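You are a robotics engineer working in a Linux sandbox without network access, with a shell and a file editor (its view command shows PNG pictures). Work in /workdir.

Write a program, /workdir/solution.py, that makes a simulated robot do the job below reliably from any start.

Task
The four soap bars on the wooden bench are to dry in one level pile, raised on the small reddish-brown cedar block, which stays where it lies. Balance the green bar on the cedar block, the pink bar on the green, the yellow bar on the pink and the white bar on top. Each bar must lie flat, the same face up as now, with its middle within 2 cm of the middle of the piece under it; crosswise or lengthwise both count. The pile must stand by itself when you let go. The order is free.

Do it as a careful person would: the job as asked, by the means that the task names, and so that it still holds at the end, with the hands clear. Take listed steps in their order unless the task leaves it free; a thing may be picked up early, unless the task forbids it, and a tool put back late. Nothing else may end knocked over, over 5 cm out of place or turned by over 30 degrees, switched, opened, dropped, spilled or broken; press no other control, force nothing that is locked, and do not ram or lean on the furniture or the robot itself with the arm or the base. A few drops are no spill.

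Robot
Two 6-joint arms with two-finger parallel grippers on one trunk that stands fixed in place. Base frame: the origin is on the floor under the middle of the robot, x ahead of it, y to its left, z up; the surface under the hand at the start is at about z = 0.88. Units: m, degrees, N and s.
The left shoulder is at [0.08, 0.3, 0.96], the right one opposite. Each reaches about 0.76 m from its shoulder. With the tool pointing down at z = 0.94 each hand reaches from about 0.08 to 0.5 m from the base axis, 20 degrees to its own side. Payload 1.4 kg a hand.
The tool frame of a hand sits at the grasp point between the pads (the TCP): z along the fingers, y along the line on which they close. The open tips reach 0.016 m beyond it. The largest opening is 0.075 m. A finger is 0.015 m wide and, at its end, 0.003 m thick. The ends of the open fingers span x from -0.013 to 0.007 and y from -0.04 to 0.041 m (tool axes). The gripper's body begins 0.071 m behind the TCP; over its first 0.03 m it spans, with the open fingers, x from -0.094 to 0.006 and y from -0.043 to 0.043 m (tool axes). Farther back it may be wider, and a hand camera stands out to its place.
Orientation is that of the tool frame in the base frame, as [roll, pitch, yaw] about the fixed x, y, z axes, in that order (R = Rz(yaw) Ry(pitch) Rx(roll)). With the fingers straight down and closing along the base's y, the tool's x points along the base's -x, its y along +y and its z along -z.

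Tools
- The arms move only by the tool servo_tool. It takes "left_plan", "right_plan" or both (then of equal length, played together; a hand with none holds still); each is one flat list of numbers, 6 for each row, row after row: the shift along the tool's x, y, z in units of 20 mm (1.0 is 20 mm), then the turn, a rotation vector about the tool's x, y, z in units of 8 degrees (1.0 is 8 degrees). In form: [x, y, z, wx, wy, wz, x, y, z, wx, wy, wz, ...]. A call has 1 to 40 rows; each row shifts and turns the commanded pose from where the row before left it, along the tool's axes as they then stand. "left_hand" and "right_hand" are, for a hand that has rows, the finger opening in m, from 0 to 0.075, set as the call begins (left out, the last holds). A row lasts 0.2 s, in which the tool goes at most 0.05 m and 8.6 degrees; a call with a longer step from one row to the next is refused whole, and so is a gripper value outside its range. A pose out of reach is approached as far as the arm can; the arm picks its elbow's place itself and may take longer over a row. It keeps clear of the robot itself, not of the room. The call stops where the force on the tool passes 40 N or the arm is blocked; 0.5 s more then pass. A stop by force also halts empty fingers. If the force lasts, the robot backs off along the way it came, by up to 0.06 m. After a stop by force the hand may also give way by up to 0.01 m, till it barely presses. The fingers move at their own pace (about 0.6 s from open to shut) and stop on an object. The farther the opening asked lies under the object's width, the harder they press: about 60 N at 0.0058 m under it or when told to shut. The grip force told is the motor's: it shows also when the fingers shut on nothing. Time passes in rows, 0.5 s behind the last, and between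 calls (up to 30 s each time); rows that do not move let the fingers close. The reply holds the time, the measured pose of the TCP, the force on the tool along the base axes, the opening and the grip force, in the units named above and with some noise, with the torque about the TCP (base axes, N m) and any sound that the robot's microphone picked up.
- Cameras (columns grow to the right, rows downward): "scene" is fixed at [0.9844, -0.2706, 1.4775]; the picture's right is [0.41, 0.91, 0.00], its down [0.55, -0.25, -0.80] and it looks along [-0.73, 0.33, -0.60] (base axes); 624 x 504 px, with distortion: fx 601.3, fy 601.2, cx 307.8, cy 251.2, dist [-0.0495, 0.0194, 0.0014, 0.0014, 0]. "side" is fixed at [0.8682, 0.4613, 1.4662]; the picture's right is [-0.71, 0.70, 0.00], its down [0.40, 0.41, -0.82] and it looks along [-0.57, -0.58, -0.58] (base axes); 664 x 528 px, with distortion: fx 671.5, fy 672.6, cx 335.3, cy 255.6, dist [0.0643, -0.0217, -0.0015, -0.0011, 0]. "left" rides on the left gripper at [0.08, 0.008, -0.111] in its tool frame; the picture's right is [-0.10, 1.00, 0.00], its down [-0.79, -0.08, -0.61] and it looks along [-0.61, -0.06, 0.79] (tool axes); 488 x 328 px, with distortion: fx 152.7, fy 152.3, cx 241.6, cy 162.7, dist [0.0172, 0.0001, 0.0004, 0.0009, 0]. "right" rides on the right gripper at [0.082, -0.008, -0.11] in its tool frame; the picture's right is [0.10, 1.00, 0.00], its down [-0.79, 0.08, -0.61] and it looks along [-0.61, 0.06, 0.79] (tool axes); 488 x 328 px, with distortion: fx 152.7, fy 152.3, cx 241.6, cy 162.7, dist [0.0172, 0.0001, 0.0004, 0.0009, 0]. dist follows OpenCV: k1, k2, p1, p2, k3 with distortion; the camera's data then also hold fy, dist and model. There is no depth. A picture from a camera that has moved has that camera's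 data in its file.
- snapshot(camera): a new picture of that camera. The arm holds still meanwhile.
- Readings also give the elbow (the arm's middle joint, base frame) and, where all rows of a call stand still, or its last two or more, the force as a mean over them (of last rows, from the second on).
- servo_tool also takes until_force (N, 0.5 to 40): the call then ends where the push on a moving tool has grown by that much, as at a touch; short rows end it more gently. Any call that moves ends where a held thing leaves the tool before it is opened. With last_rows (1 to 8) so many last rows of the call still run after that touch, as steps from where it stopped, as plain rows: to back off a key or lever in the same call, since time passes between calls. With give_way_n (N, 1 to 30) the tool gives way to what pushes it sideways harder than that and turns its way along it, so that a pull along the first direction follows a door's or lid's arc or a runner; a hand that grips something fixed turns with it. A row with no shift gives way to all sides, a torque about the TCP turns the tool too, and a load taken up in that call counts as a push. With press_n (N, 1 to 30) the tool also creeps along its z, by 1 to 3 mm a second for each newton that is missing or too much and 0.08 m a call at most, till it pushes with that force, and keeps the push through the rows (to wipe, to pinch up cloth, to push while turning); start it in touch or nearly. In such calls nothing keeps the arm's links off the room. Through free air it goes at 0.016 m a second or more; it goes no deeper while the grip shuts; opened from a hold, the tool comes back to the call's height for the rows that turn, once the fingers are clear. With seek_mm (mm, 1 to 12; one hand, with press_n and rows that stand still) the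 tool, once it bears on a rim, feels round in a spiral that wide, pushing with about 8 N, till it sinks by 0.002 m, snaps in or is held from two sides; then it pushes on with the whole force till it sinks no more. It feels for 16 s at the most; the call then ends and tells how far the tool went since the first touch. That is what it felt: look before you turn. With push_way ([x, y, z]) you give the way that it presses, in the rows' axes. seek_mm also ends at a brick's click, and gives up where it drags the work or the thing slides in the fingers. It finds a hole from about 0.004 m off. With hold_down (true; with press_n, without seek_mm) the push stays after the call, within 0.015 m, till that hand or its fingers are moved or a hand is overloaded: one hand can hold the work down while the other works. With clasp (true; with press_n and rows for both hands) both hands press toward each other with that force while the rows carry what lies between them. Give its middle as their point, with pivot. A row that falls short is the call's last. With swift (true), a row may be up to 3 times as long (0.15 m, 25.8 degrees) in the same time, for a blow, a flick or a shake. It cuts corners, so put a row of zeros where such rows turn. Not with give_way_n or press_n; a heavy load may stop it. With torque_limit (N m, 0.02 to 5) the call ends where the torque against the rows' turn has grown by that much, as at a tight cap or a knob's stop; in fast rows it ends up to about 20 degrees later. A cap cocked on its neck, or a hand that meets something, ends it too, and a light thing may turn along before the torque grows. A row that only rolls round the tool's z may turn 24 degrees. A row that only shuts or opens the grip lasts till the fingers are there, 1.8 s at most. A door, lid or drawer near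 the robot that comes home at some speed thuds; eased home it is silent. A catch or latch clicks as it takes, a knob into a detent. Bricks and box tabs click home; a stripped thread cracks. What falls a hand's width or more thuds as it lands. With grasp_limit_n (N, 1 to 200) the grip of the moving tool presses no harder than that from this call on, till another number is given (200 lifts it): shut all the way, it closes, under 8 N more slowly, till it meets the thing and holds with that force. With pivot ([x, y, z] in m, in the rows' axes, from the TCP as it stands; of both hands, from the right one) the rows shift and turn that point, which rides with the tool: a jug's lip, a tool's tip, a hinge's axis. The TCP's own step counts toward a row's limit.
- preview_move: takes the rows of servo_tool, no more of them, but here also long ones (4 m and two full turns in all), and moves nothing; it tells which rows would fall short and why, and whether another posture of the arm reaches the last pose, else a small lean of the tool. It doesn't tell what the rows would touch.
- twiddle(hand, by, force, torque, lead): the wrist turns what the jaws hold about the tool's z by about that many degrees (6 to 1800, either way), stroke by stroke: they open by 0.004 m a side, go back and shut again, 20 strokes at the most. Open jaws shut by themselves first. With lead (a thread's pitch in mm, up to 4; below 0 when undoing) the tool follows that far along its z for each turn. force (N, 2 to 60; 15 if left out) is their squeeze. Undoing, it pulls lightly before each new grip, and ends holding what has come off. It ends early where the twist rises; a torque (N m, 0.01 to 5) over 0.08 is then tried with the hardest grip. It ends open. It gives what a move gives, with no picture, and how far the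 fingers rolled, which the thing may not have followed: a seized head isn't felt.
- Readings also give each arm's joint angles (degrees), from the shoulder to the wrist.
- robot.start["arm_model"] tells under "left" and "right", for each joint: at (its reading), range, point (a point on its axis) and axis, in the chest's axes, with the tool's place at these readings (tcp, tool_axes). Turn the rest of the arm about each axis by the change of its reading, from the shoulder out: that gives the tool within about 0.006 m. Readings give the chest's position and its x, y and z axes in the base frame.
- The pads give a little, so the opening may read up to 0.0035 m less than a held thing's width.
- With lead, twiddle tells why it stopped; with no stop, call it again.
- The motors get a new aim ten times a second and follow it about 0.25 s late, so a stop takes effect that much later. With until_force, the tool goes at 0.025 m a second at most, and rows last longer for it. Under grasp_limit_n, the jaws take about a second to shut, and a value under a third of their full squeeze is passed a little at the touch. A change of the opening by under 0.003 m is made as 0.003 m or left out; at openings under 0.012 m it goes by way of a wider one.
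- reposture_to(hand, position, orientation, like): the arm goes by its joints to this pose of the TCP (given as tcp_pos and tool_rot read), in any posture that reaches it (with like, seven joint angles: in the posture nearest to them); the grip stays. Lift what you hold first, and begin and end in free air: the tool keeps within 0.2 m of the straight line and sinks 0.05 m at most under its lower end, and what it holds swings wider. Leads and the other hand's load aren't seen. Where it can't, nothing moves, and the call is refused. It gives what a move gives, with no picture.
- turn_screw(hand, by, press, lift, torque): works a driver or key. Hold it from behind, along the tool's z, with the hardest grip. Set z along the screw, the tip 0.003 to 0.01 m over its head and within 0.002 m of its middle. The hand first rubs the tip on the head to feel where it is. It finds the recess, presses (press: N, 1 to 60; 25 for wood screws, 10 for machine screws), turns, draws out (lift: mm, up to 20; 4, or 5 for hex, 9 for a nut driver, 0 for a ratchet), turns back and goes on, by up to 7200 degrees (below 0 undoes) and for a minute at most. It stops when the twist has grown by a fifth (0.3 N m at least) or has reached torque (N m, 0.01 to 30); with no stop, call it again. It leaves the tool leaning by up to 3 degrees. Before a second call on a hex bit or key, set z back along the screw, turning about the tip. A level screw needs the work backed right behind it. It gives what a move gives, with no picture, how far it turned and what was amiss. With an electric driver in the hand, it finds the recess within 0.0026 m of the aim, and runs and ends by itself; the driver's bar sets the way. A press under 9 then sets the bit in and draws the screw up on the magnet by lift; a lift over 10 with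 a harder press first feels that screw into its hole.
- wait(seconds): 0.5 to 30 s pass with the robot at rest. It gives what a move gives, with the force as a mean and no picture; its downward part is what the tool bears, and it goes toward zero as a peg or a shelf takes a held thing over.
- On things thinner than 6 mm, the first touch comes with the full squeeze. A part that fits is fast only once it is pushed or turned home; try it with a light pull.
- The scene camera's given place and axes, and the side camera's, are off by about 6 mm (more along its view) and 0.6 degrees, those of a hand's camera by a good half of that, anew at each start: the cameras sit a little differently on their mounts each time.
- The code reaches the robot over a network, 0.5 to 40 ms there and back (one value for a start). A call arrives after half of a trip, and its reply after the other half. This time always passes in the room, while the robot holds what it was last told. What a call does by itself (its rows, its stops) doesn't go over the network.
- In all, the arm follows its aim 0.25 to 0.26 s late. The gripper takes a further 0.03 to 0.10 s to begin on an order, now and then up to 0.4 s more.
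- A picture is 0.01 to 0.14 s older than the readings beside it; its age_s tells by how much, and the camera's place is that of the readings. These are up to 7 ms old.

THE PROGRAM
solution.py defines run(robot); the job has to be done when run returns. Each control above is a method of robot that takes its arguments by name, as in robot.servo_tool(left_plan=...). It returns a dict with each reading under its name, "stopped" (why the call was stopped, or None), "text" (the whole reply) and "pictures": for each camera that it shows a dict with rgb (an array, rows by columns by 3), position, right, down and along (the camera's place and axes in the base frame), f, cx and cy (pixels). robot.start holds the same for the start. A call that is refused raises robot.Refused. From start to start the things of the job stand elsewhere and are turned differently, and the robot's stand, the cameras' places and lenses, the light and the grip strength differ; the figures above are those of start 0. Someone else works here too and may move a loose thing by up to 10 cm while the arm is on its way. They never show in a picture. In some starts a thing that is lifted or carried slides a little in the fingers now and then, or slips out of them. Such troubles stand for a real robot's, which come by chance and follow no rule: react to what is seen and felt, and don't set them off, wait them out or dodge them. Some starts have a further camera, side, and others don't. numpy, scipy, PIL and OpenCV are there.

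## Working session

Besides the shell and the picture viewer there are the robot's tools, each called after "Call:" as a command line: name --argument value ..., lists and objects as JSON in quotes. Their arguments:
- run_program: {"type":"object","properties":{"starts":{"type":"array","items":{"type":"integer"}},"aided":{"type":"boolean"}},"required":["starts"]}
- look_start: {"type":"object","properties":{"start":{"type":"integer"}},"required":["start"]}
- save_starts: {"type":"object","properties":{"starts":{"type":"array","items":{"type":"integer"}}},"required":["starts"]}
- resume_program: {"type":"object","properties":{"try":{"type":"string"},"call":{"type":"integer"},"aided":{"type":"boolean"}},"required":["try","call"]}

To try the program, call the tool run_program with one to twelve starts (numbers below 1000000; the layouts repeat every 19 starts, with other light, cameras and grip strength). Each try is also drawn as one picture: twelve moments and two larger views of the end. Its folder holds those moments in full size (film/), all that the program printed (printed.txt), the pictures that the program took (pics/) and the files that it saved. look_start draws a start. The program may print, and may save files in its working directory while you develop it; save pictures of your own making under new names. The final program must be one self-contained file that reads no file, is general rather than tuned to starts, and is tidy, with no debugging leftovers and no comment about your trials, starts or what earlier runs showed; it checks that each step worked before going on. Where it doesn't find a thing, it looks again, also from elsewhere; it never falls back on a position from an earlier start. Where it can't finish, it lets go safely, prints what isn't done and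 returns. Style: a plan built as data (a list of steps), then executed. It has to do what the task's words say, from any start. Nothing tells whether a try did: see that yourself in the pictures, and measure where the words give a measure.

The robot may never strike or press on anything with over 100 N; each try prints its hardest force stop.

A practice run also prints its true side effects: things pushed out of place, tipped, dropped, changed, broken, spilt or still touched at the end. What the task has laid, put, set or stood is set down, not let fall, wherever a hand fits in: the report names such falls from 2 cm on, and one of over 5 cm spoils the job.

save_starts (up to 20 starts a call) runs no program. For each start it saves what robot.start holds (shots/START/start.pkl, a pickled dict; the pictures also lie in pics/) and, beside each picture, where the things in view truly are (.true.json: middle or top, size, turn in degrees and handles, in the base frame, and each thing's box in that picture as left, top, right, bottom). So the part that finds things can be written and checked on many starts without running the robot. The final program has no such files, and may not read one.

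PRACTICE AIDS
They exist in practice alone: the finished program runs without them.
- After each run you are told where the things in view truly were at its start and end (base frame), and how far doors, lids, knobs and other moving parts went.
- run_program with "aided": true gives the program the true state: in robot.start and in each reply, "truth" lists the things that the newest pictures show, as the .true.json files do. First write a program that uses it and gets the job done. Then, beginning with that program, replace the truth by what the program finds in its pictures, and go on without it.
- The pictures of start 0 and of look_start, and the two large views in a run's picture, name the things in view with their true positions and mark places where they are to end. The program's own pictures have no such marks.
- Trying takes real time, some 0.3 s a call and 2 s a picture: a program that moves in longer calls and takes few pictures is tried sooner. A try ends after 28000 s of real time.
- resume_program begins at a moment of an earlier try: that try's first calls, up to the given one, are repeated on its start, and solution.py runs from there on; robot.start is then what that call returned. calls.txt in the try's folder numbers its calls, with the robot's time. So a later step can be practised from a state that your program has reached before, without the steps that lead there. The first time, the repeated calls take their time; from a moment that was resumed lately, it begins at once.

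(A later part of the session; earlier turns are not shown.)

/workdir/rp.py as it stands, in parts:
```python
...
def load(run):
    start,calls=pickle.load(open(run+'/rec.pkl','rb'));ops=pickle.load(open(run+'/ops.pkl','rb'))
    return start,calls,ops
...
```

View /workdir/runs/023_start21/film.png

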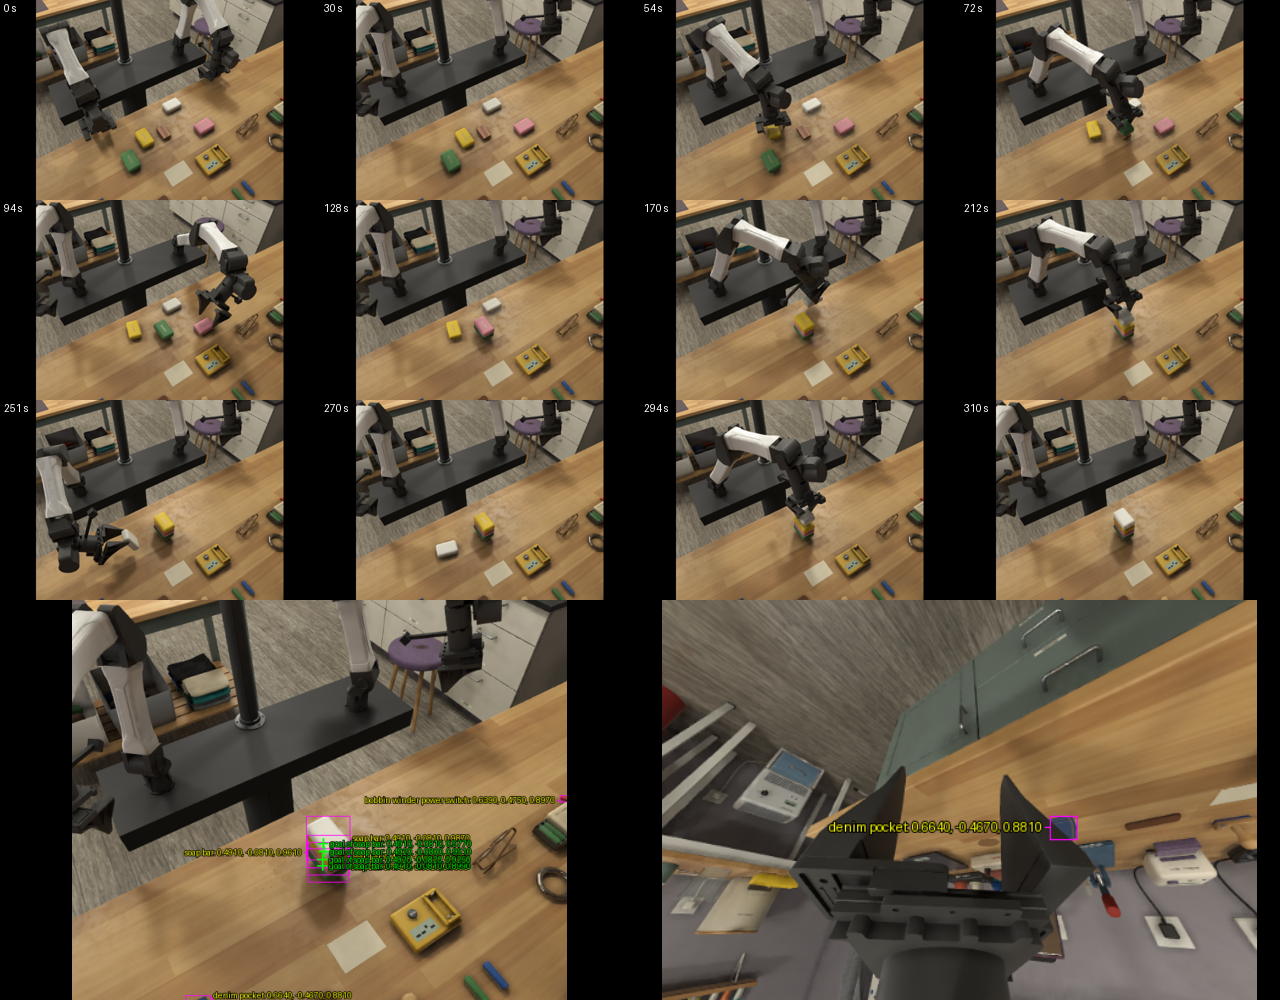

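```bash
cd /workdir; cat src/b_see.py
```

```text
# ---------------------------------------------------------------- pictures

SEEN, FAIR, SURE = 0.3, 0.55, 0.78  # merits of a fit to a picture
# A bar has a stamp on one face; this is how it changes the logarithms of red, green and blue.
STAMPS = {"green": (0.3, 0.05, 0.17), "pink": (-0.08, 0, -0.075), "yellow": (-0.08, -0.06, 0.3),
          "white": (-0.095, -0.11, -0.135)}


def soft(value, width):
    return 0.5 + 0.5 * np.tanh(value / (2 * width))


def camera_pose(picture):
    axes = np.array([picture["right"], picture["down"], picture["along"]]).T
    return frame(Rotation.from_matrix(axes).as_matrix(), picture["position"])


class View:
    """One picture, with maps that tell how much each pixel looks like each piece."""

    def __init__(self, camera, picture):
        self.camera = camera
        self.focal = np.array([picture["f"], picture.get("fy", picture["f"])])
        self.centre = np.array([picture["cx"], picture["cy"]])
        self.lens = picture.get("dist", np.zeros(5))
        self.pose = self.told = camera_pose(picture)
        self.rgb = cv2.GaussianBlur(np.asarray(picture["rgb"], np.float32), (0, 0), 0.7)
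        self.size = np.array(self.rgb.shape[1::-1])
        self.robot = np.zeros(self.rgb.shape[:2], np.float32)

        logs = np.log(self.rgb + 6)
        red, blue = logs[..., 0] - logs[..., 1], logs[..., 2] - logs[..., 1]
        magenta, warm, light = 0.86 * red + 0.51 * blue, 0.51 * red - 0.86 * blue, logs.mean(2)
        wood = self.bench_pixels() & (np.abs(magenta) < 0.15) & (warm > 0.2) & (light > 3.8)
        if wood.sum() > 200:
            magenta, warm = magenta - np.median(magenta[wood]), warm - np.median(warm[wood]) + 0.43
        light = light - np.median(light[wood] if wood.sum() > 200 else light)
        self.tones = np.dstack([magenta, 0.7 * warm, 0.25 * light])
        lit, redness = soft(light + 1.7, 0.1), 0.86 * magenta + 0.51 * warm
        pinkness = magenta - 0.45 * warm
        self.likeness = {
            "green": soft(-magenta - 0.2, 0.04) * soft(-redness, 0.03) * lit,
            "yellow": soft(-magenta - 0.13, 0.03) * soft(redness - 0.02, 0.03) * soft(warm - 0.55, 0.06) * lit,
            "pink": soft(magenta - 0.16, 0.03) * soft(pinkness - 0.12, 0.03) * lit,
            "white": soft(0.28 - warm, 0.03) * soft(0.12 - np.abs(magenta), 0.02) * soft(light + 0.6, 0.08),
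            BLOCK: soft(magenta - 0.1, 0.02) * soft(0.2 - pinkness, 0.03) * lit,
            "wood": soft(0.12 - np.abs(magenta), 0.02) * soft(warm - 0.22, 0.03) * lit,
            "finger": soft(-0.6 - light, 0.1)}
        self.bright = soft(light - 0.2, 0.08)

    def bench_pixels(self):
        """Pixels that look at the bench before the robot."""
        columns, rows = np.meshgrid(*((np.arange(n) - c) / f for n, c, f in zip(self.size, self.centre, self.focal)))
        rays = np.dstack([columns, rows, np.ones_like(rows)]) @ self.told[:3, :3].T
        hits = self.told[:3, 3] + rays * ((BENCH - self.told[2, 3]) / np.minimum(rays[..., 2:], -1e-6))
        return (np.abs(hits[..., 0] - 0.55) < 0.18) & (np.abs(hits[..., 1]) < 0.45)

    def project(self, points):
        """Pixels of points, and whether they are in the picture."""
        seen = local(self.pose, points)
        flat = seen[..., :2] / np.maximum(seen[..., 2:], 1e-3)
        x, y = np.moveaxis(np.clip(flat, -4, 4), -1, 0)
        k1, k2, p1, p2, k3 = self.lens
        r2 = np.minimum(x * x + y * y, 4)
        gain = 1 + r2 * (k1 + r2 * (k2 + r2 * k3))
        pixels = np.stack([x * gain + 2 * p1 * x * y + p2 * (r2 + 2 * x * x),
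                           y * gain + 2 * p2 * x * y + p1 * (r2 + 2 * y * y)], -1) * self.focal + self.centre
        return pixels, (seen[..., 2] > 0.01) & ((pixels > 1) & (pixels < self.size - 2)).all(-1)

    @staticmethod
    def sample(image, pixels):
        return cv2.remap(image, pixels.astype(np.float32), None, cv2.INTER_LINEAR, borderMode=cv2.BORDER_REPLICATE)

    def mask_of(self, parts):
        """The pixels covered by convex parts, each given by points."""
        mask = np.zeros(self.rgb.shape[:2], np.uint8)
        for points in parts:
            if local(self.pose, points)[:, 2].min() > 0.005:
                cv2.fillConvexPoly(mask, cv2.convexHull(self.project(points)[0].round().astype(np.int32)), 1)
        return cv2.dilate(mask, np.ones((5, 5), np.uint8)).astype(np.float32)

    def sight_of(self, points, name, others):
        """Pixels of points on a piece, and which of them neither the robot nor another piece hides."""
        pixels, shown = self.project(points)
        shown &= self.sample(self.robot, pixels[None])[0] < 0.5
        eye = self.pose[:3, 3]
        length = norm(points - eye, axis=1, keepdims=True)
        rays = (points - eye) / length
        for other in others.keys() - {name}:
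            depths = rays @ (others[other][:3, 3] - eye)[:, None] + np.linspace(-0.045, 0.045, 13)
            on_rays = eye + rays[:, None] * np.minimum(depths, length - 0.004)[..., None]
            shown &= distance_to(other, others[other], on_rays).min(1) > length[:, 0] / self.focal[0]
        return pixels, shown

    def resolves(self, name, pose):
        """Whether a piece there is large enough in the picture to be told from other things."""
        return self.focal[0] * HALF[name][0] / norm(pose[:3, 3] - self.pose[:3, 3]) > 15

    def metres_per_pixel(self, points, normals, tangents):
        here, across, along = (self.project(points + 1e-4 * step)[0] for step in (0, normals, tangents))
        across, along = across - here, along - here
        width = np.abs(across[:, 0] * along[:, 1] - across[:, 1] * along[:, 0]) / (norm(along, axis=1) + 1e-12)
        return 1e-4 / np.maximum(width, 1e-3)

    def profiles(self, points, normals, scale, reach):
        """Pixels on lines across an outline, in half-pixel steps from inside to outside."""
        steps = np.arange(-reach - 3, reach + 3.1, 0.5)
        return (steps, *self.project(points[:, None] + normals[:, None] * (scale[:, None] * steps)[..., None]))


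def halfway(colours, steps, index):
    """Where each colour profile changes from inside to outside, near the given index."""
    window = colours[np.arange(len(index))[:, None], index[:, None] + np.arange(-4, 5)]
    inside, outside = window[:, :1], window[:, -1:]
    share = ((window - outside) * (inside - outside)).sum(2) / (((inside - outside) ** 2).sum(2) + 1e-6)
    return steps[index - 4] + 0.5 * (np.clip(share, 0, 1).sum(1) - 0.5)


class Outline:
    """A piece's expected outline in a view, and how far off it the real edge lies."""
    COUNT = 64

    def __init__(self, view, name, pose, others):
        self.view, self.name, self.mask = view, name, view.robot
        eye = view.pose[:3, 3]
        self.points, self.normals = self.rim(eye, name, pose)
        tangents = np.cross(self.normals, self.points - eye)
        self.scale = np.maximum(view.metres_per_pixel(self.points, self.normals, tangents), 0.001)
        pixels, self.open = view.sight_of(self.points, name, others)
        self.weight = np.minimum(1, norm(pixels - np.roll(pixels, 1, 0), axis=1) / 3)

    def rim(self, eye, name, pose):
        core, radius, axes = HALF[name] - ROUNDING[name], ROUNDING[name], pose[:3, :3]
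        distance = norm(pose[:3, 3] - eye)
        sight = (pose[:3, 3] - eye) / distance
        across = np.linalg.svd(sight[None])[2][1]
        angles = np.linspace(0, 2 * np.pi, 145)[:, None]
        normals = ring = np.cos(angles) * across + np.sin(angles) * np.cross(sight, across)
        for _ in range(6):
            sine = np.minimum((np.abs(normals @ axes) @ core + radius) / distance, 0.95)[:, None]
            normals = np.sqrt(1 - sine ** 2) * ring - sine * sight
        points = carry(pose, np.sign(normals @ axes) * core) + radius * normals
        rays = (points - eye) / norm(points - eye, axis=1, keepdims=True)
        arc = np.r_[0, np.cumsum(norm(np.diff(rays, axis=0), axis=1))]
        even = (np.arange(self.COUNT) + 0.5) / self.COUNT * arc[-1]
        both = np.stack([np.interp(even, arc, column) for column in np.c_[points, normals].T], 1)
        return both[:, :3], both[:, 3:] / norm(both[:, 3:], axis=1, keepdims=True)

    def search(self, reach):
        """Offsets of the edge in pixels, where the piece's colour ends, and which were found."""
        steps, pixels, inside = self.view.profiles(self.points, self.normals, self.scale, reach)
        total = np.cumsum(self.view.sample(self.view.likeness[self.name], pixels), 1)
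        drop = (2 * total[:, 6:-6] - total[:, :-12] - total[:, 12:]) / 6 * np.exp(-0.3 * (steps[6:-6] / reach) ** 2)
        rows, best = np.arange(len(drop)), drop.argmax(1)
        free = self.view.sample(self.mask, pixels)[rows, best + 6] < 0.5
        found = self.open & free & (drop[rows, best] > 0.25) & inside[rows, best] & inside[rows, best + 12]
        return steps[best + 6] + 0.25, found

    def refine(self):
        """The same to a fraction of a pixel, for an outline that nearly fits."""
        steps, pixels, inside = self.view.profiles(self.points, self.normals, self.scale, 2)
        like, tones = self.view.sample(self.view.likeness[self.name], pixels), self.view.sample(self.view.tones, pixels)
        contrast = norm(tones[:, 7:-5] - tones[:, 5:-7], axis=2)
        within = np.maximum(like[:, 2:-10], like[:, :-12])
        rows, best = np.arange(len(like)), (contrast * (0.15 + within) * (1.2 - like[:, 10:-2])).argmax(1)
        found = self.open & (contrast[rows, best] > 0.03) & (within[rows, best] > 0.3) & inside.all(1)
        return halfway(self.view.sample(self.view.rgb, pixels), steps, best + 6), found

    def measure(self, reach):
        return self.search(reach) if reach > 2 else self.refine()

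    def grade(self):
        """How much of the outline is in sight, and the share of that which fits."""
        offsets, found = self.refine()
        return self.open.mean(), (found & (np.abs(offsets) < 1.2)).sum() / max(1, self.open.sum())

    def sharpness(self):
        """The share of the outline that lies on an edge, above all one with the piece's colour inside."""
        inner, outer = (self.view.project(self.points + side * self.normals * self.scale[:, None])[0][None]
                        for side in (-1.3, 1.3))
        contrast = norm(self.view.sample(self.view.tones, inner) - self.view.sample(self.view.tones, outer), axis=2)
        within = self.view.sample(self.view.likeness[self.name], inner)
        return (np.minimum(1, contrast / 0.09) * (0.5 + 0.5 * within))[0, self.open].sum() / max(1, self.open.sum())

    def lever(self, pose):
        """Outward shift of the outline, in pixels, per small move of the given frame."""
        return np.c_[self.normals @ pose[:3, :3],
                     np.cross(self.points - pose[:3, 3], self.normals) @ pose[:3, :3]] / self.scale[:, None]

    def joint_lever(self, points, axes):
        return (np.cross(self.points[:, None] - points, self.normals[:, None]) * axes).sum(2) / self.scale[:, None]


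class FingerOutline(Outline):
    """The rims of the dark, open fingers, which show how the hand's camera sits."""

    def __init__(self, view, tool, opening):
        self.view, self.name, self.mask = view, "finger", np.zeros_like(view.robot)
        points, normals = [], []
        for side in (1, -1):
            rim = carry(tool, (FINGER_RIM + (0, opening / 2, 0)) * (1, side, 1))
            points.append((rim[1:] + rim[:-1]) / 2)
            normals.append(side * np.cross(np.diff(rim, axis=0), points[-1] - view.pose[:3, 3]))
        self.points, self.normals = np.vstack(points), np.vstack(normals)
        self.normals /= norm(self.normals, axis=1, keepdims=True)
        tangents = np.cross(self.normals, self.points - view.pose[:3, 3])
        self.scale = view.metres_per_pixel(self.points, self.normals, tangents)
        self.open, self.weight = view.project(self.points)[1], np.full(len(self.points), 3.0)

    def best_seat(self):
        """The shift of the camera that best lays the rims on dark edges, and the share that then lie on one."""
        shifts = 0.001 * box(np.arange(-12, 13), np.arange(-12, 13), np.arange(-14, 15, 2))
        points = self.points - (shifts @ self.view.pose[:3, :3].T)[:, None]
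        inner, outer = (self.view.sample(self.view.tones[..., 2], self.view.project(points + side * step)[0])
                        for step in [1.5 * self.normals * self.scale[:, None]] for side in (-1, 1))
        scores = np.clip((outer - inner) / 0.18, -0.5, 1).mean(1)
        best = (scores - 0.1 * (norm(shifts, axis=1) / 0.012) ** 2).argmax()
        return shifts[best], scores[best]


def robust_step(levers, offsets, weights, prior, moved, reach):
    """A least-squares step that discounts stray edges, and the information after it."""
    step = np.zeros(len(prior))
    for slack in (2, 2, 1, 1, 1):
        spread = np.maximum(0.8, slack * reach / 3)
        weight = weights / (1 + ((offsets - levers @ step) / spread) ** 2) ** 2 / (0.7 * np.sqrt(spread))
        information = prior + levers.T @ (levers * weight[:, None])
        step = np.linalg.solve(information, levers.T @ (weight * offsets) - prior @ moved)
    return step, information


BENCH_GRID = np.stack(np.meshgrid(np.arange(0.28, 0.78, 0.004), np.arange(-0.48, 0.48, 0.004), indexing="ij"), -1)
PAST_EDGE = 0.42  # beyond this x, what is not wood is a thing on the bench and not the floor


def cells(points):
    index = np.round((points[:, :2] - BENCH_GRID[0, 0]) / 0.004).astype(int)
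    return tuple(np.clip(index, 0, np.array(BENCH_GRID.shape[:2]) - 1).T)


def top_view(view, image, height, mask):
    """An image laid out over BENCH_GRID at a height, and where the view shows that."""
    pixels, inside = view.project(np.dstack([BENCH_GRID, np.full(BENCH_GRID.shape[:2], height)]))
    shown = (inside & (view.sample(mask, pixels) < 0.5)).astype(np.float32)
    return view.sample(image, pixels) * shown, shown


def colour_spots(view, name, height, count=4):
    """Places where a patch of about the piece's size has its colour."""
    emphasis = 0.5 + 0.5 * view.bright if name == "white" else 1
    likeness, _ = top_view(view, view.likeness[name] * emphasis, height, view.robot)
    radius = 0.004 * np.hypot(*np.mgrid[-18:19, -18:19])
    middle, ring = radius < 0.85 * HALF[name][1], np.abs(radius - HALF[name][0] - 0.022) < 0.008
    response = cv2.filter2D(likeness, -1, (middle / middle.sum() - 0.7 * ring / ring.sum()).astype(np.float32))
    response = cv2.GaussianBlur(response, (0, 0), 2)
    for _ in range(count):
        if response.max() > 0.2:
            spot = BENCH_GRID[np.unravel_index(response.argmax(), response.shape)]
            response[norm(BENCH_GRID - spot, axis=2) < 0.045] = 0
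            yield spot


def fit_piece(view, name, pose, others, spread):
    """Move a piece alone till its outline fits."""
    prior = np.diag(np.asarray(spread, float) ** -2)
    start = pose
    for reach in (12, 9, 6, 4, 3, 2, 2):
        outline = Outline(view, name, pose, others)
        offsets, found = outline.measure(reach)
        step, _ = robust_step(outline.lever(pose)[found], offsets[found], outline.weight[found],
                              prior, untwist(inv(start) @ pose), reach)
        pose = pose @ twist(step)
    return pose


def slid(view, name, pose, others):
    """The best fit that sliding and turning a piece on its support gives."""
    up = np.arange(3) == np.abs(pose[2, :3]).argmax()
    return fit_piece(view, name, pose, others, np.r_[np.where(up, 1e-5, 0.03), np.where(up, 1, 1e-4)])


def filling(view, name, pose, others):
    """How much of a piece's top face has the piece's colour; all of it if the face is hidden."""
    face = carry(pose, box(*(np.linspace(-0.7, 0.7, 5) * half for half in HALF[name][:2]), HALF[name][2:]))
    pixels, shown = view.sight_of(face, name, others)
    return view.sample(view.likeness[name], pixels[None])[0][shown].mean() if shown.sum() >= 8 else 1.0


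def merit(view, name, pose, others):
    """How well a pose explains the picture: the edges fit, and the colour fills it and ends there."""
    outline = Outline(view, name, pose, others)
    sight, fit = outline.grade()
    if sight < 0.45:
        return 0.0
    around = view.project((outline.points + outline.normals * 4 * outline.scale[:, None])[outline.open])[0]
    spill = view.sample(view.likeness[name], around[None]).mean() * (0.9 if name in BARS[:3] else 0.4)
    return fit * min(1, filling(view, name, pose, others) / 0.7) * (1 - spill) * (0.8 + 0.2 * sight)


def shows_stamp(view, bar, pose, others):
    """Whether a bar's top face is the stamped one; None if the view cannot tell."""
    across = (np.array([[-0.008], [0], [0.008]]) + (-0.001, 0, 0.001)).ravel()
    strips = carry(pose, box(np.linspace(-0.014, 0.014, 15), across, HALF[bar][2:]))
    pixels, shown = view.sight_of(strips, bar, others)
    if (not shown.all() or view.pose[2, 3] < top_of(bar, pose) + 0.05
            or view.metres_per_pixel(strips, pose[:3, 1], pose[:3, 0]).max() > 0.0025):
        return None
    stamp = np.array(STAMPS[bar])
    hue = stamp if bar == "white" else stamp - stamp.mean()
    strength = np.log(view.sample(view.rgb, pixels[None]) + 6) @ hue / (stamp @ hue)
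    left, middle, right = strength.reshape(-1, 3, 3).mean((0, 2))
    return middle - (left + right) / 2 > 0.2 if abs(left - right) < 1 else None


def possible(name, pose, others):
    """Whether a piece can rest there: in no other one, and square on the bench or borne by a piece."""
    middle, bottom = carry(pose, underside(name) * (0.85, 0.8, 0)), carry(pose, underside(name))
    if any(distance_to(other, place, middle).min() < 0 for other, place in others.items()):
        return False
    if np.abs(pose[2, :3]).max() > np.cos(5 * DEG) and lowest_of(name, pose) < BENCH + 0.004:
        return True
    return any(gap_to(other, place, bottom) < 0.006 for other, place in others.items())


def along_sight(view, name, pose):
    """A pose moved along the line of sight till the piece just touches the bench."""
    ray = pose[:3, 3] - view.pose[:3, 3]
    return shift(*ray * (BENCH - lowest_of(name, pose)) / min(ray[2], -0.02)) @ pose


def leaning(view, name, pose, others):
    """The best fit near a pose of a piece that touches the bench but need not lie flat."""
    for _ in range(2):
        pose = along_sight(view, name, fit_piece(view, name, pose, others, (0.02, 0.02, 0.005, 0.3, 0.3, 0.4)))
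    return pose


def candidates(view, name, others, handled):
    """Poses that fit patches of a piece's colour: flat on the bench or a piece, leaning or, once handled, standing."""
    def best_turn(pose):
        turned = (frame(rot_z(yaw * DEG) @ pose[:3, :3], pose[:3, 3]) for yaw in (0, 45, 90, 135))
        return max((slid(view, name, seed, others) for seed in turned), key=lambda fit: merit(view, name, fit, others))

    for other, place in others.items() if name in BARS else ():
        seed = lying(name, *place[:2, 3], 0, top_of(other, place))
        if filling(view, name, seed, {}) > 0.3:
            yield best_turn(seed)
    for x, y in colour_spots(view, name, BENCH + HALF[name][2]):
        flat = best_turn(lying(name, x, y, 0))
        yield flat
        if name == BLOCK or merit(view, name, flat, others) > SURE:
            continue
        if any(apart(flat, place) < 0.08 for place in others.values()):
            tipped = leaning(view, name, flat, others)
            if 8 * DEG < slant_of(tipped) < 45 * DEG:
                yield tipped
        for stance in (rot_x(90 * DEG), rot_y(90 * DEG)) if handled else ():
            yield best_turn(along_sight(view, name, frame(stance, (x, y, BENCH + HALF[name][2]))))
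```

```bash
cd /workdir; cat t_face.py; cat t_face4.py; cat rp.py; cat t_rp.py; cat src/z_debug.py
```

```text
"""collect rectified top faces of resting bars in every view -> faces.pkl"""
import sys,rp,final as S,numpy as np,pickle,cv2
from multiprocessing import Pool
G=np.stack(np.meshgrid(np.arange(-.036,.0361,.001),np.arange(-.022,.0221,.001),indexing='ij'),-1)
def one(run):
    out=[]
    try:
      for i,w,v in rp.replay(S,run):
        m=w.see(v)
        for n,sc in m.items():
            if n in S.BARS and sc>.5 and n!=w.held:
                p=w.pose(n);pts=S.carry(p,np.dstack([G,np.full(G.shape[:2],.013)]))
                px,shown=v.sight_of(pts.reshape(-1,3),n,w.poses())
                px=px.reshape(G.shape)
                a=px[36,23]-px[36,22];b=px[37,22]-px[36,22]
                eye=S.local(p,v.pose[:3,3])-(0,0,.013)
                out.append(dict(run=run,i=i,cam=v.camera,name=n,merit=sc,img=v.sample(v.rgb,px),shown=shown.reshape(G.shape[:2]),
                  across=abs(a[0]*b[1]-a[1]*b[0])/S.norm(b),along=abs(a[0]*b[1]-a[1]*b[0])/S.norm(a),eye=eye))
    except Exception as e: print(run,'ERR',repr(e))
    return out
if __name__=='__main__':
    cv2.setNumThreads(1)
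    with Pool(2) as p: R=sum(p.map(one,sys.argv[1:],1),[])
    pickle.dump(R,open('faces.pkl','wb'));print(len(R))
import pickle,numpy as np
np.set_printoptions(precision=2,suppress=True,linewidth=200)
R=pickle.load(open('faces.pkl','rb'))
FL={'013_start16':45,'013_start12':60,'013_start24':45,'013_start37':56}
ST={"green": (0.3, 0.05, 0.17), "pink": (-0.08, 0, -0.075), "yellow": (-0.08, -0.06, 0.3), "white": (-0.095, -0.11, -0.135)}
def sc(r):
    L=np.log(r['img']+6)[22:51:2];d=np.array(ST[r['name']]);u=d if r['name']=='white' else d-d.mean()
    s=L.mean(0)@u/(d@u);l,m,rr=s[[13,14,15]].mean(),s[[21,22,23]].mean(),s[[29,30,31]].mean()
    return m-(l+rr)/2,abs(l-rr)
for n in ST:
    L=[r for r in R if r['name']==n and r['shown'][22:51,12:33].all() and r['across']>.4 and r['eye'][2]>.05 and r['merit']>.78 and not (r['run'].endswith('33') and r['i']>70)]
    fl=np.array([n=='yellow' and r['i']>FL.get(r['run'][5:],1e9) for r in L]);S=np.array([sc(r) for r in L])
    for lim in (9,1,.6):
        k=S[:,1]<lim
        print(n,lim,k.sum(),np.percentile(S[k&~fl,0],[0,1,5,50,100]),np.percentile(S[k&fl,0],[0,50,100]) if fl.any() else '')
"""offline replay: rp.py RUN... ; helpers load(run), replay(run, hook)"""
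import pickle,sys,cv2,numpy as np,importlib,os
def load(run):
    start,calls=pickle.load(open(run+'/rec.pkl','rb'));ops=pickle.load(open(run+'/ops.pkl','rb'))
    return start,calls,ops
def pic(p):
    p=dict(p)
    if p['rgb'].ndim<3: p['rgb']=cv2.imdecode(p['rgb'],1)
    return p
def pictures(start,calls):
    for c in ('scene','side'):
        if c in start['pictures']: yield c,start['pictures'][c]
    for n,k,r in calls:
        if n=='snapshot': yield k['camera'],r['pictures'][k['camera']]
def replay(S,run,skip=(),upto=10**9):
    start,calls,ops=load(run);w=S.World(start);ps=pictures(start,calls);i=0
    for n,a in ops:
        if n=='read': w.read(calls[a][2])
        elif n=='see':
            c,p=next(ps);i+=1
            if i>upto: return
            if c not in skip: yield i,w,S.View(c,pic(p))
        elif n=='detach':
            if w.held: w.detach(*a)
        elif n=='attach':
            if a[0] in w.places: w.attach(*a)
            else: print('  cannot attach',a[0],'at view',i);return
        else: getattr(w,n)(*a)
def overlay(S,world,view,crop=True):
    im=cv2.resize(np.clip(view.rgb,0,255).astype(np.uint8)[...,::-1],None,fx=2,fy=2,interpolation=cv2.INTER_CUBIC)
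    for n in world.places:
        o,_=world.outline(view,n);px,ins=view.project(o.points);off,found=o.refine()
        for p,i,op,f,d in zip(px,ins,o.open,found,off):
            if i: cv2.circle(im,tuple(int(round(v*2+.5)) for v in p),1,(0,255,0) if f and abs(d)<1.2 else (0,0,255) if op else (255,128,0),-1)
    return fitim(im)
def fitim(im):
    return np.ascontiguousarray(im[100:460,230:750] if im.shape[0]==656 else cv2.resize(im,(520,360),interpolation=cv2.INTER_AREA))
import sys,rp,final as S,numpy as np,time
from multiprocessing import Pool
np.set_printoptions(precision=0,suppress=True,linewidth=200)
skip=('side',) if sys.argv[1]=='noside' else ()
def one(run):
    out=[];t0=time.process_time();f=S.World.forget;ev=[]
    def g(self,k,s):
        if k in S.PIECES: ev.append(k)
        f(self,k,s)
    S.World.forget=g
    for i,w,v in rp.replay(S,run,skip):
        old=w.poses();ev.clear();m=w.see(v)
        if i==6: w.note_fixtures();out.append('[%s]'%' '.join('%.2f'%w.merits.get(n,-1) for n in S.PIECES))
        if i>2:
            for n in ev: out.append('%d%s:%s%s%.2f'%(i,v.camera[:2],n[0],'(new)' if n not in old else '(%.0f)'%(1e3*S.norm(old[n][:3,3]-w.pose(n)[:3,3])),m.get(n,-1))+('T%.0f'%(S.slant_of(w.pose(n))/S.DEG) if S.slant_of(w.pose(n))>.05 else ''))
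    S.World.forget=f
    P=w.poses();c=P['cedar'][:3,3]
    return '%s %.0fs '%(run.split('start')[1],time.process_time()-t0)+' '.join(out)+' | '+' '.join(str((P[n][:3,3]-c)[:2]*1e3) for n in S.BARS if n in P)
if __name__=='__main__':
    import cv2;cv2.setNumThreads(1)
    with Pool(2) as p:
        for s in p.imap(one,sys.argv[2:]): print(s,flush=True)


# ---------------------------------------------------------------- DEV ONLY
import pickle, traceback, time
np.set_printoptions(precision=1, suppress=True, linewidth=220)
_log = []
FAKE, NOSIDE = "off", 0
def say(*a):
    _log.append(" ".join(map(str, a)))
_rec = {"calls": [], "views": 0, "world": None}
class Spy:
    def __init__(self, robot):
        self.r, self.start, self.Refused = robot, robot.start, robot.Refused
    def __getattr__(self, name):
        def call(**k):
            r = getattr(self.r, name)(**k)
            _rec["calls"].append((name, k, r))
            if name != "snapshot": _rec["last"] = r
            if r.get("stopped"): say("STOP", r["stopped"])
            extra = [l for l in r["text"].splitlines() if not l.startswith(("left", "right", "chest", "time"))]
            if extra and name != "snapshot": say("TEXT", str(extra)[:300])
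            return r
        return call
def _overlay(world, view):
    im = cv2.resize(np.clip(view.rgb, 0, 255).astype(np.uint8)[..., ::-1], None, fx=2, fy=2, interpolation=cv2.INTER_CUBIC)
    names = list(world.places) + (["finger"] if view.camera in HANDS and world.widths[view.camera] > .06 else [])
    for n in names:
        o, _ = world.outline(view, n)
        px, ins = view.project(o.points); off, found = o.refine()
        for p, i, op, f, d in zip(px, ins, o.open, found, off):
            if i: cv2.circle(im, tuple(int(round(v * 2 + .5)) for v in p), 1, (0, 255, 0) if f and abs(d) < 1.2 else (0, 0, 255) if op else (255, 128, 0), -1)
    cv2.imwrite("v%03d_%s.jpg" % (_rec["views"], view.camera), im, [cv2.IMWRITE_JPEG_QUALITY, 85])
_see = World.see
def see(self, view):
    before = {h: self.tool(h) for h in HANDS}; old = self.poses()
    m = _see(self, view); _rec["views"] += 1
    s = "  see v%03d %s t=%.0f " % (_rec["views"], view.camera, _rec.get("last", {"time": 0})["time"]) + " ".join("%s%.2f" % (n[0], v) for n, v in m.items())
    if view.camera in HANDS:
        s += " dtool %s" % ((self.tool(view.camera) - before[view.camera])[:3, 3] * 1e3)
    for n in PIECES:
        if n not in self.places: s += " NO-" + n
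        elif n not in old or n != self.held and norm(old[n][:3, 3] - self.pose(n)[:3, 3]) > .006: s += " NEW-%s%s" % (n, self.pose(n)[:3, 3] * 1e3)
    if self.held:
        p = self.pose(self.held); s += " held %s slant %.1f inhand %s" % (p[:3, 3] * 1e3, slant_of(p) / DEG, self.places[self.held][:3, 3] * 1e3)
    s += " faces " + " ".join(n[0] + "".join("?" if v is None else "+" if v else "-" for v in self.faces[n][-4:]) for n in BARS)
    say(s); _overlay(self, view)
    return m
World.see = see
_ops, _depth = [], [0]
def _op(name):
    f = getattr(World, name)
    def g(self, *a):
        if not _depth[0]: _ops.append((name, len(_rec["calls"]) - 1 if name == "read" else None if name == "see" else a))
        _depth[0] += 1
        try: return f(self, *a)
        finally: _depth[0] -= 1
    setattr(World, name, g)
for _n in ("__init__", "read", "see", "attach", "detach", "loosen", "lose", "doubt", "note_fixtures"): _op(_n)
_follow = Arm.follow
def follow(self, path, pace, learn=True):
    t0 = self.world.tool(self.hand)
    _follow(self, path, pace, learn)
    t = self.world.tool(self.hand); r = _rec["last"]
    say("  go %s n=%d by %s err %s qerr %s F %s" % (self.hand[0], len(path), (forward(self.hand, path[-1]) - t0)[:3, 3] * 1e3, (t - forward(self.hand, path[-1]))[:3, 3] * 1e3,
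        np.round((self.world.posture(self.hand) - path[-1]) / DEG * 100).astype(int), np.array(r[self.hand + "_wrist_force"])))
Arm.follow = follow
_jaws = Arm.set_jaws
def jaws(self, opening, **k):
    _jaws(self, opening, **k); say("  jaws", opening, "->", self.world.widths[self.hand], _rec["last"][self.hand + "_grasp_force"])
Arm.set_jaws = jaws
def _wrap(name):
    f = getattr(Worker, name)
    def g(self, *a):
        say("#%d" % len(_rec["calls"]), name.upper(), *[(x.bar, x.hand, tuple(vars(x.grip).values())[:6], x.onto) if isinstance(x, Step) else x for x in a])
        try:
            return f(self, *a)
        except Setback as e:
            say("SETBACK", e); raise
        finally:
            if name in ("put", "get_ready"):
                w = self.world
                say("  state", *["%s%s/%.0f" % (n[0], p[:3, 3] * 1e3, yaw_of(p) / DEG) for n, p in w.poses().items()])
                say("  calib", *["%s off %s mount %s play %s" % (h[0], w.offsets[h] / DEG, w.mounts[h][:3, 3] * 1e3, self.arms[h].play / DEG * 10) for h in HANDS])
    setattr(Worker, name, g)
for _n in ("get_ready", "hover_to_take", "put", "free_hands", "look_from", "survey", "take", "lay_down"): _wrap(_n)
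_make = make_plan
def make_plan(world, failed):
    p = _make(world, failed); say("PLAN", *["%s%s%d%s" % (s.bar[0], s.hand[0].upper(), s.grip.tilt, "^" if s.onto else ">" + s.action[0]) for s in p]); return p
_rng = np.random.default_rng()
def _fake_move(worker, name):
    w = worker.world; true = w.places[name]
    for _ in range(200):
        d, a = _rng.uniform(.012, .1), _rng.uniform(0, 7)
        p = shift(d * np.cos(a), d * np.sin(a)) @ true @ frame(rot_z(_rng.uniform(-.4, .4)))
        if .4 < p[0, 3] < .59 and all(gap_to(o, q, carry(p, underside(name))) > .02 for o, q in w.places.items() if o != name):
            yield p, d
_hover = Worker.hover_to_take
def hover(self, step):
    if step.onto and _rec.get("move") in (step.bar, BLOCK):
        name = _rec.pop("move"); true = self.world.places[name]
        for p, d in _fake_move(self, name):
            new = Planner(self.world, ROOMY).to_pile(step.bar, {**self.world.poses(), name: p})
            if new:
                self.world.places[name] = p; say("FAKE MOVE", name, round(d * 1e3)); print("fake move", name, round(d * 1e3))
                for k, v in vars(new).items(): object.__setattr__(step, k, v)
                break
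    _hover(self, step)
Worker.hover_to_take = hover
_follow2 = Arm.follow
def follow2(self, path, pace, learn=True):
    if self.world.held and _rec.get("drop") == self.world.held and len(path) > 3:
        _rec.pop("drop"); k = max(1, len(path) - int(_rng.integers(0, 6))); _follow2(self, path[:k], pace, learn)
        say("FAKE DROP"); print("fake drop", self.world.held, self.world.pose(self.world.held)[:3, 3] * 1e3)
        self.set_jaws(0.075); self.set_jaws(0.0)
    _follow2(self, path, pace, learn)
Arm.follow = follow2
_hput = Worker.hover_to_put
def hput(self, step):
    goal = _hput(self, step)
    if step.onto and _rec.get("off") == step.bar:
        _rec.pop("off"); a = _rng.uniform(0, 7); d = _rng.uniform(.012, .022); print("fake offset", step.bar, round(d * 1e3)); say("FAKE OFFSET")
        goal = shift(d * np.cos(a), d * np.sin(a)) @ goal
        self.arms[step.hand].approach(self.posture_to_put(step, goal), 0.01)
    return goal
Worker.hover_to_put = hput
_run = run
def run(robot):
    if "move" in FAKE: _rec["move"] = str(_rng.choice(PIECES + ("white", BLOCK)))
    if "drop" in FAKE: _rec["drop"] = str(_rng.choice(BARS[1:]))
    if "off" in FAKE: _rec["off"] = str(_rng.choice(BARS))
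    if "resume" in FAKE:
        pics = {c: robot.snapshot(camera=c)["pictures"][c] for c in FIXED_CAMERAS}; robot.start["pictures"] = pics
        import zlib, base64
        def ready(self):
            vars(self.world).update(pickle.loads(zlib.decompress(base64.b85decode(_STATE)))); self.world.read(robot.start)
            self.parked = set(HANDS); self.step = 0
        Worker.get_ready = ready
    if NOSIDE: robot.start["pictures"].pop("side", None)
    try:
        _run(Spy(robot))
    except Exception:
        say(traceback.format_exc()); print(traceback.format_exc()[-700:])
    open("log.txt", "w").write("\n".join(_log) + "\n")
    for _, _, r in _rec["calls"]:
        for p in r.get("pictures", {}).values(): p["rgb"] = cv2.imencode(".png", p["rgb"])[1]
    pickle.dump((robot.start, _rec["calls"]), open("rec.pkl", "wb")); pickle.dump(_ops[1:], open("ops.pkl", "wb"))
```

```bash
cd /workdir; ls runs | tr '\n' ' '; for r in runs/0*; do [ -f $r/rec.pkl ] && [ -f $r/ops.pkl ] && echo -n "$(basename $r) "; done; echo; cat build.sh; time python t_face.py runs/023_start21 runs/023_start22 && cp faces.pkl faces_21.pkl; cat > t_f5.py <<'E'
import pickle,numpy as np,cv2,sys
R=pickle.load(open(sys.argv[1],'rb'))
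ST={"green": (0.3, 0.05, 0.17), "pink": (-0.08, 0, -0.075), "yellow": (-0.08, -0.06, 0.3), "white": (-0.095, -0.11, -0.135)}
def sc(r):
    L=np.log(r['img']+6)[22:51:2];d=np.array(ST[r['name']]);u=d if r['name']=='white' else d-d.mean()
    s=L.mean(0)@u/(d@u);l,m,rr=s[[13,14,15]].mean(),s[[21,22,23]].mean(),s[[29,30,31]].mean()
    return m-(l+rr)/2,abs(l-rr)
T=[]
for r in R:
    if r['name']=='white' and r['run'].endswith(sys.argv[2]) and r['merit']>.78 and r['shown'][22:51,12:33].all():
        im=np.clip((r['img']-r['img'][10:60,8:36].mean())*3+160,0,255).astype(np.uint8)[...,::-1]
        im=np.ascontiguousarray(cv2.resize(im,None,fx=2.4,fy=2.4))
        s=sc(r)
        cv2.putText(im,'%d%s'%(r['i'],r['cam'][:2]),(2,12),0,.45,(0,0,255));cv2.putText(im,'%.2f %d'%(s[0],r['img'][22:51,12:33].mean()),(2,168),0,.45,(0,0,255))
        T.append(im)
while len(T)%12:T.append(T[0]*0)
cv2.imwrite('m.png',np.vstack([np.hstack(T[i:i+12]) for i in range(0,len(T),12)]))
E
python t_f5.py faces_21.pkl 21
```

```text
002_start0 003_start0 003_start19 003_start38 004_start0 005_start0 006_start0 007_start0 008_start0 009_start0 010_start1 010_start2 010_start3 010_start4 010_start5 010_start6 011_start10 011_start11 011_start12 011_start13 011_start14 011_start15 011_start16 011_start17 011_start18 011_start7 011_start8 011_start9 012_start12 012_start16 012_start20 012_start25 012_start26 012_start27 012_start36 012_start4 013_start12 013_start16 013_start23 013_start24 013_start26 013_start33 013_start37 014_start12 014_start16 014_start24 014_start37 015_start37 016_start37 017_start24 018_start33 019_start33 020_start37 021_start33 022_start24 023_start21 023_start22 023_start28 023_start29 010_start1 010_start2 010_start3 010_start4 010_start5 010_start6 011_start10 011_start11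 011_start12 011_start13 011_start14 011_start15 011_start16 011_start17 011_start18 011_start7 011_start8 011_start9 012_start12 012_start16 012_start20 012_start25 012_start26 012_start27 012_start36 012_start4 013_start12 013_start16 013_start23 013_start24 013_start26 013_start33 013_start37 014_start12 014_start16 014_start24 014_start37 015_start37 016_start37 017_start24 018_start33 019_start33 020_start37 021_start33 022_start24 023_start21 023_start22 023_start28 023_start29 
#!/bin/bash
cd /workdir
cat src/[a-f]_*.py > final.py
if [ "$1" = final ]; then cp final.py solution.py; else cat final.py src/z_debug.py > solution.py; fi
python3 -c "exec(open('solution.py').read())" && wc -l solution.py
460
real	0m53.110s
user	1m39.758s
sys	0m0.848s
```

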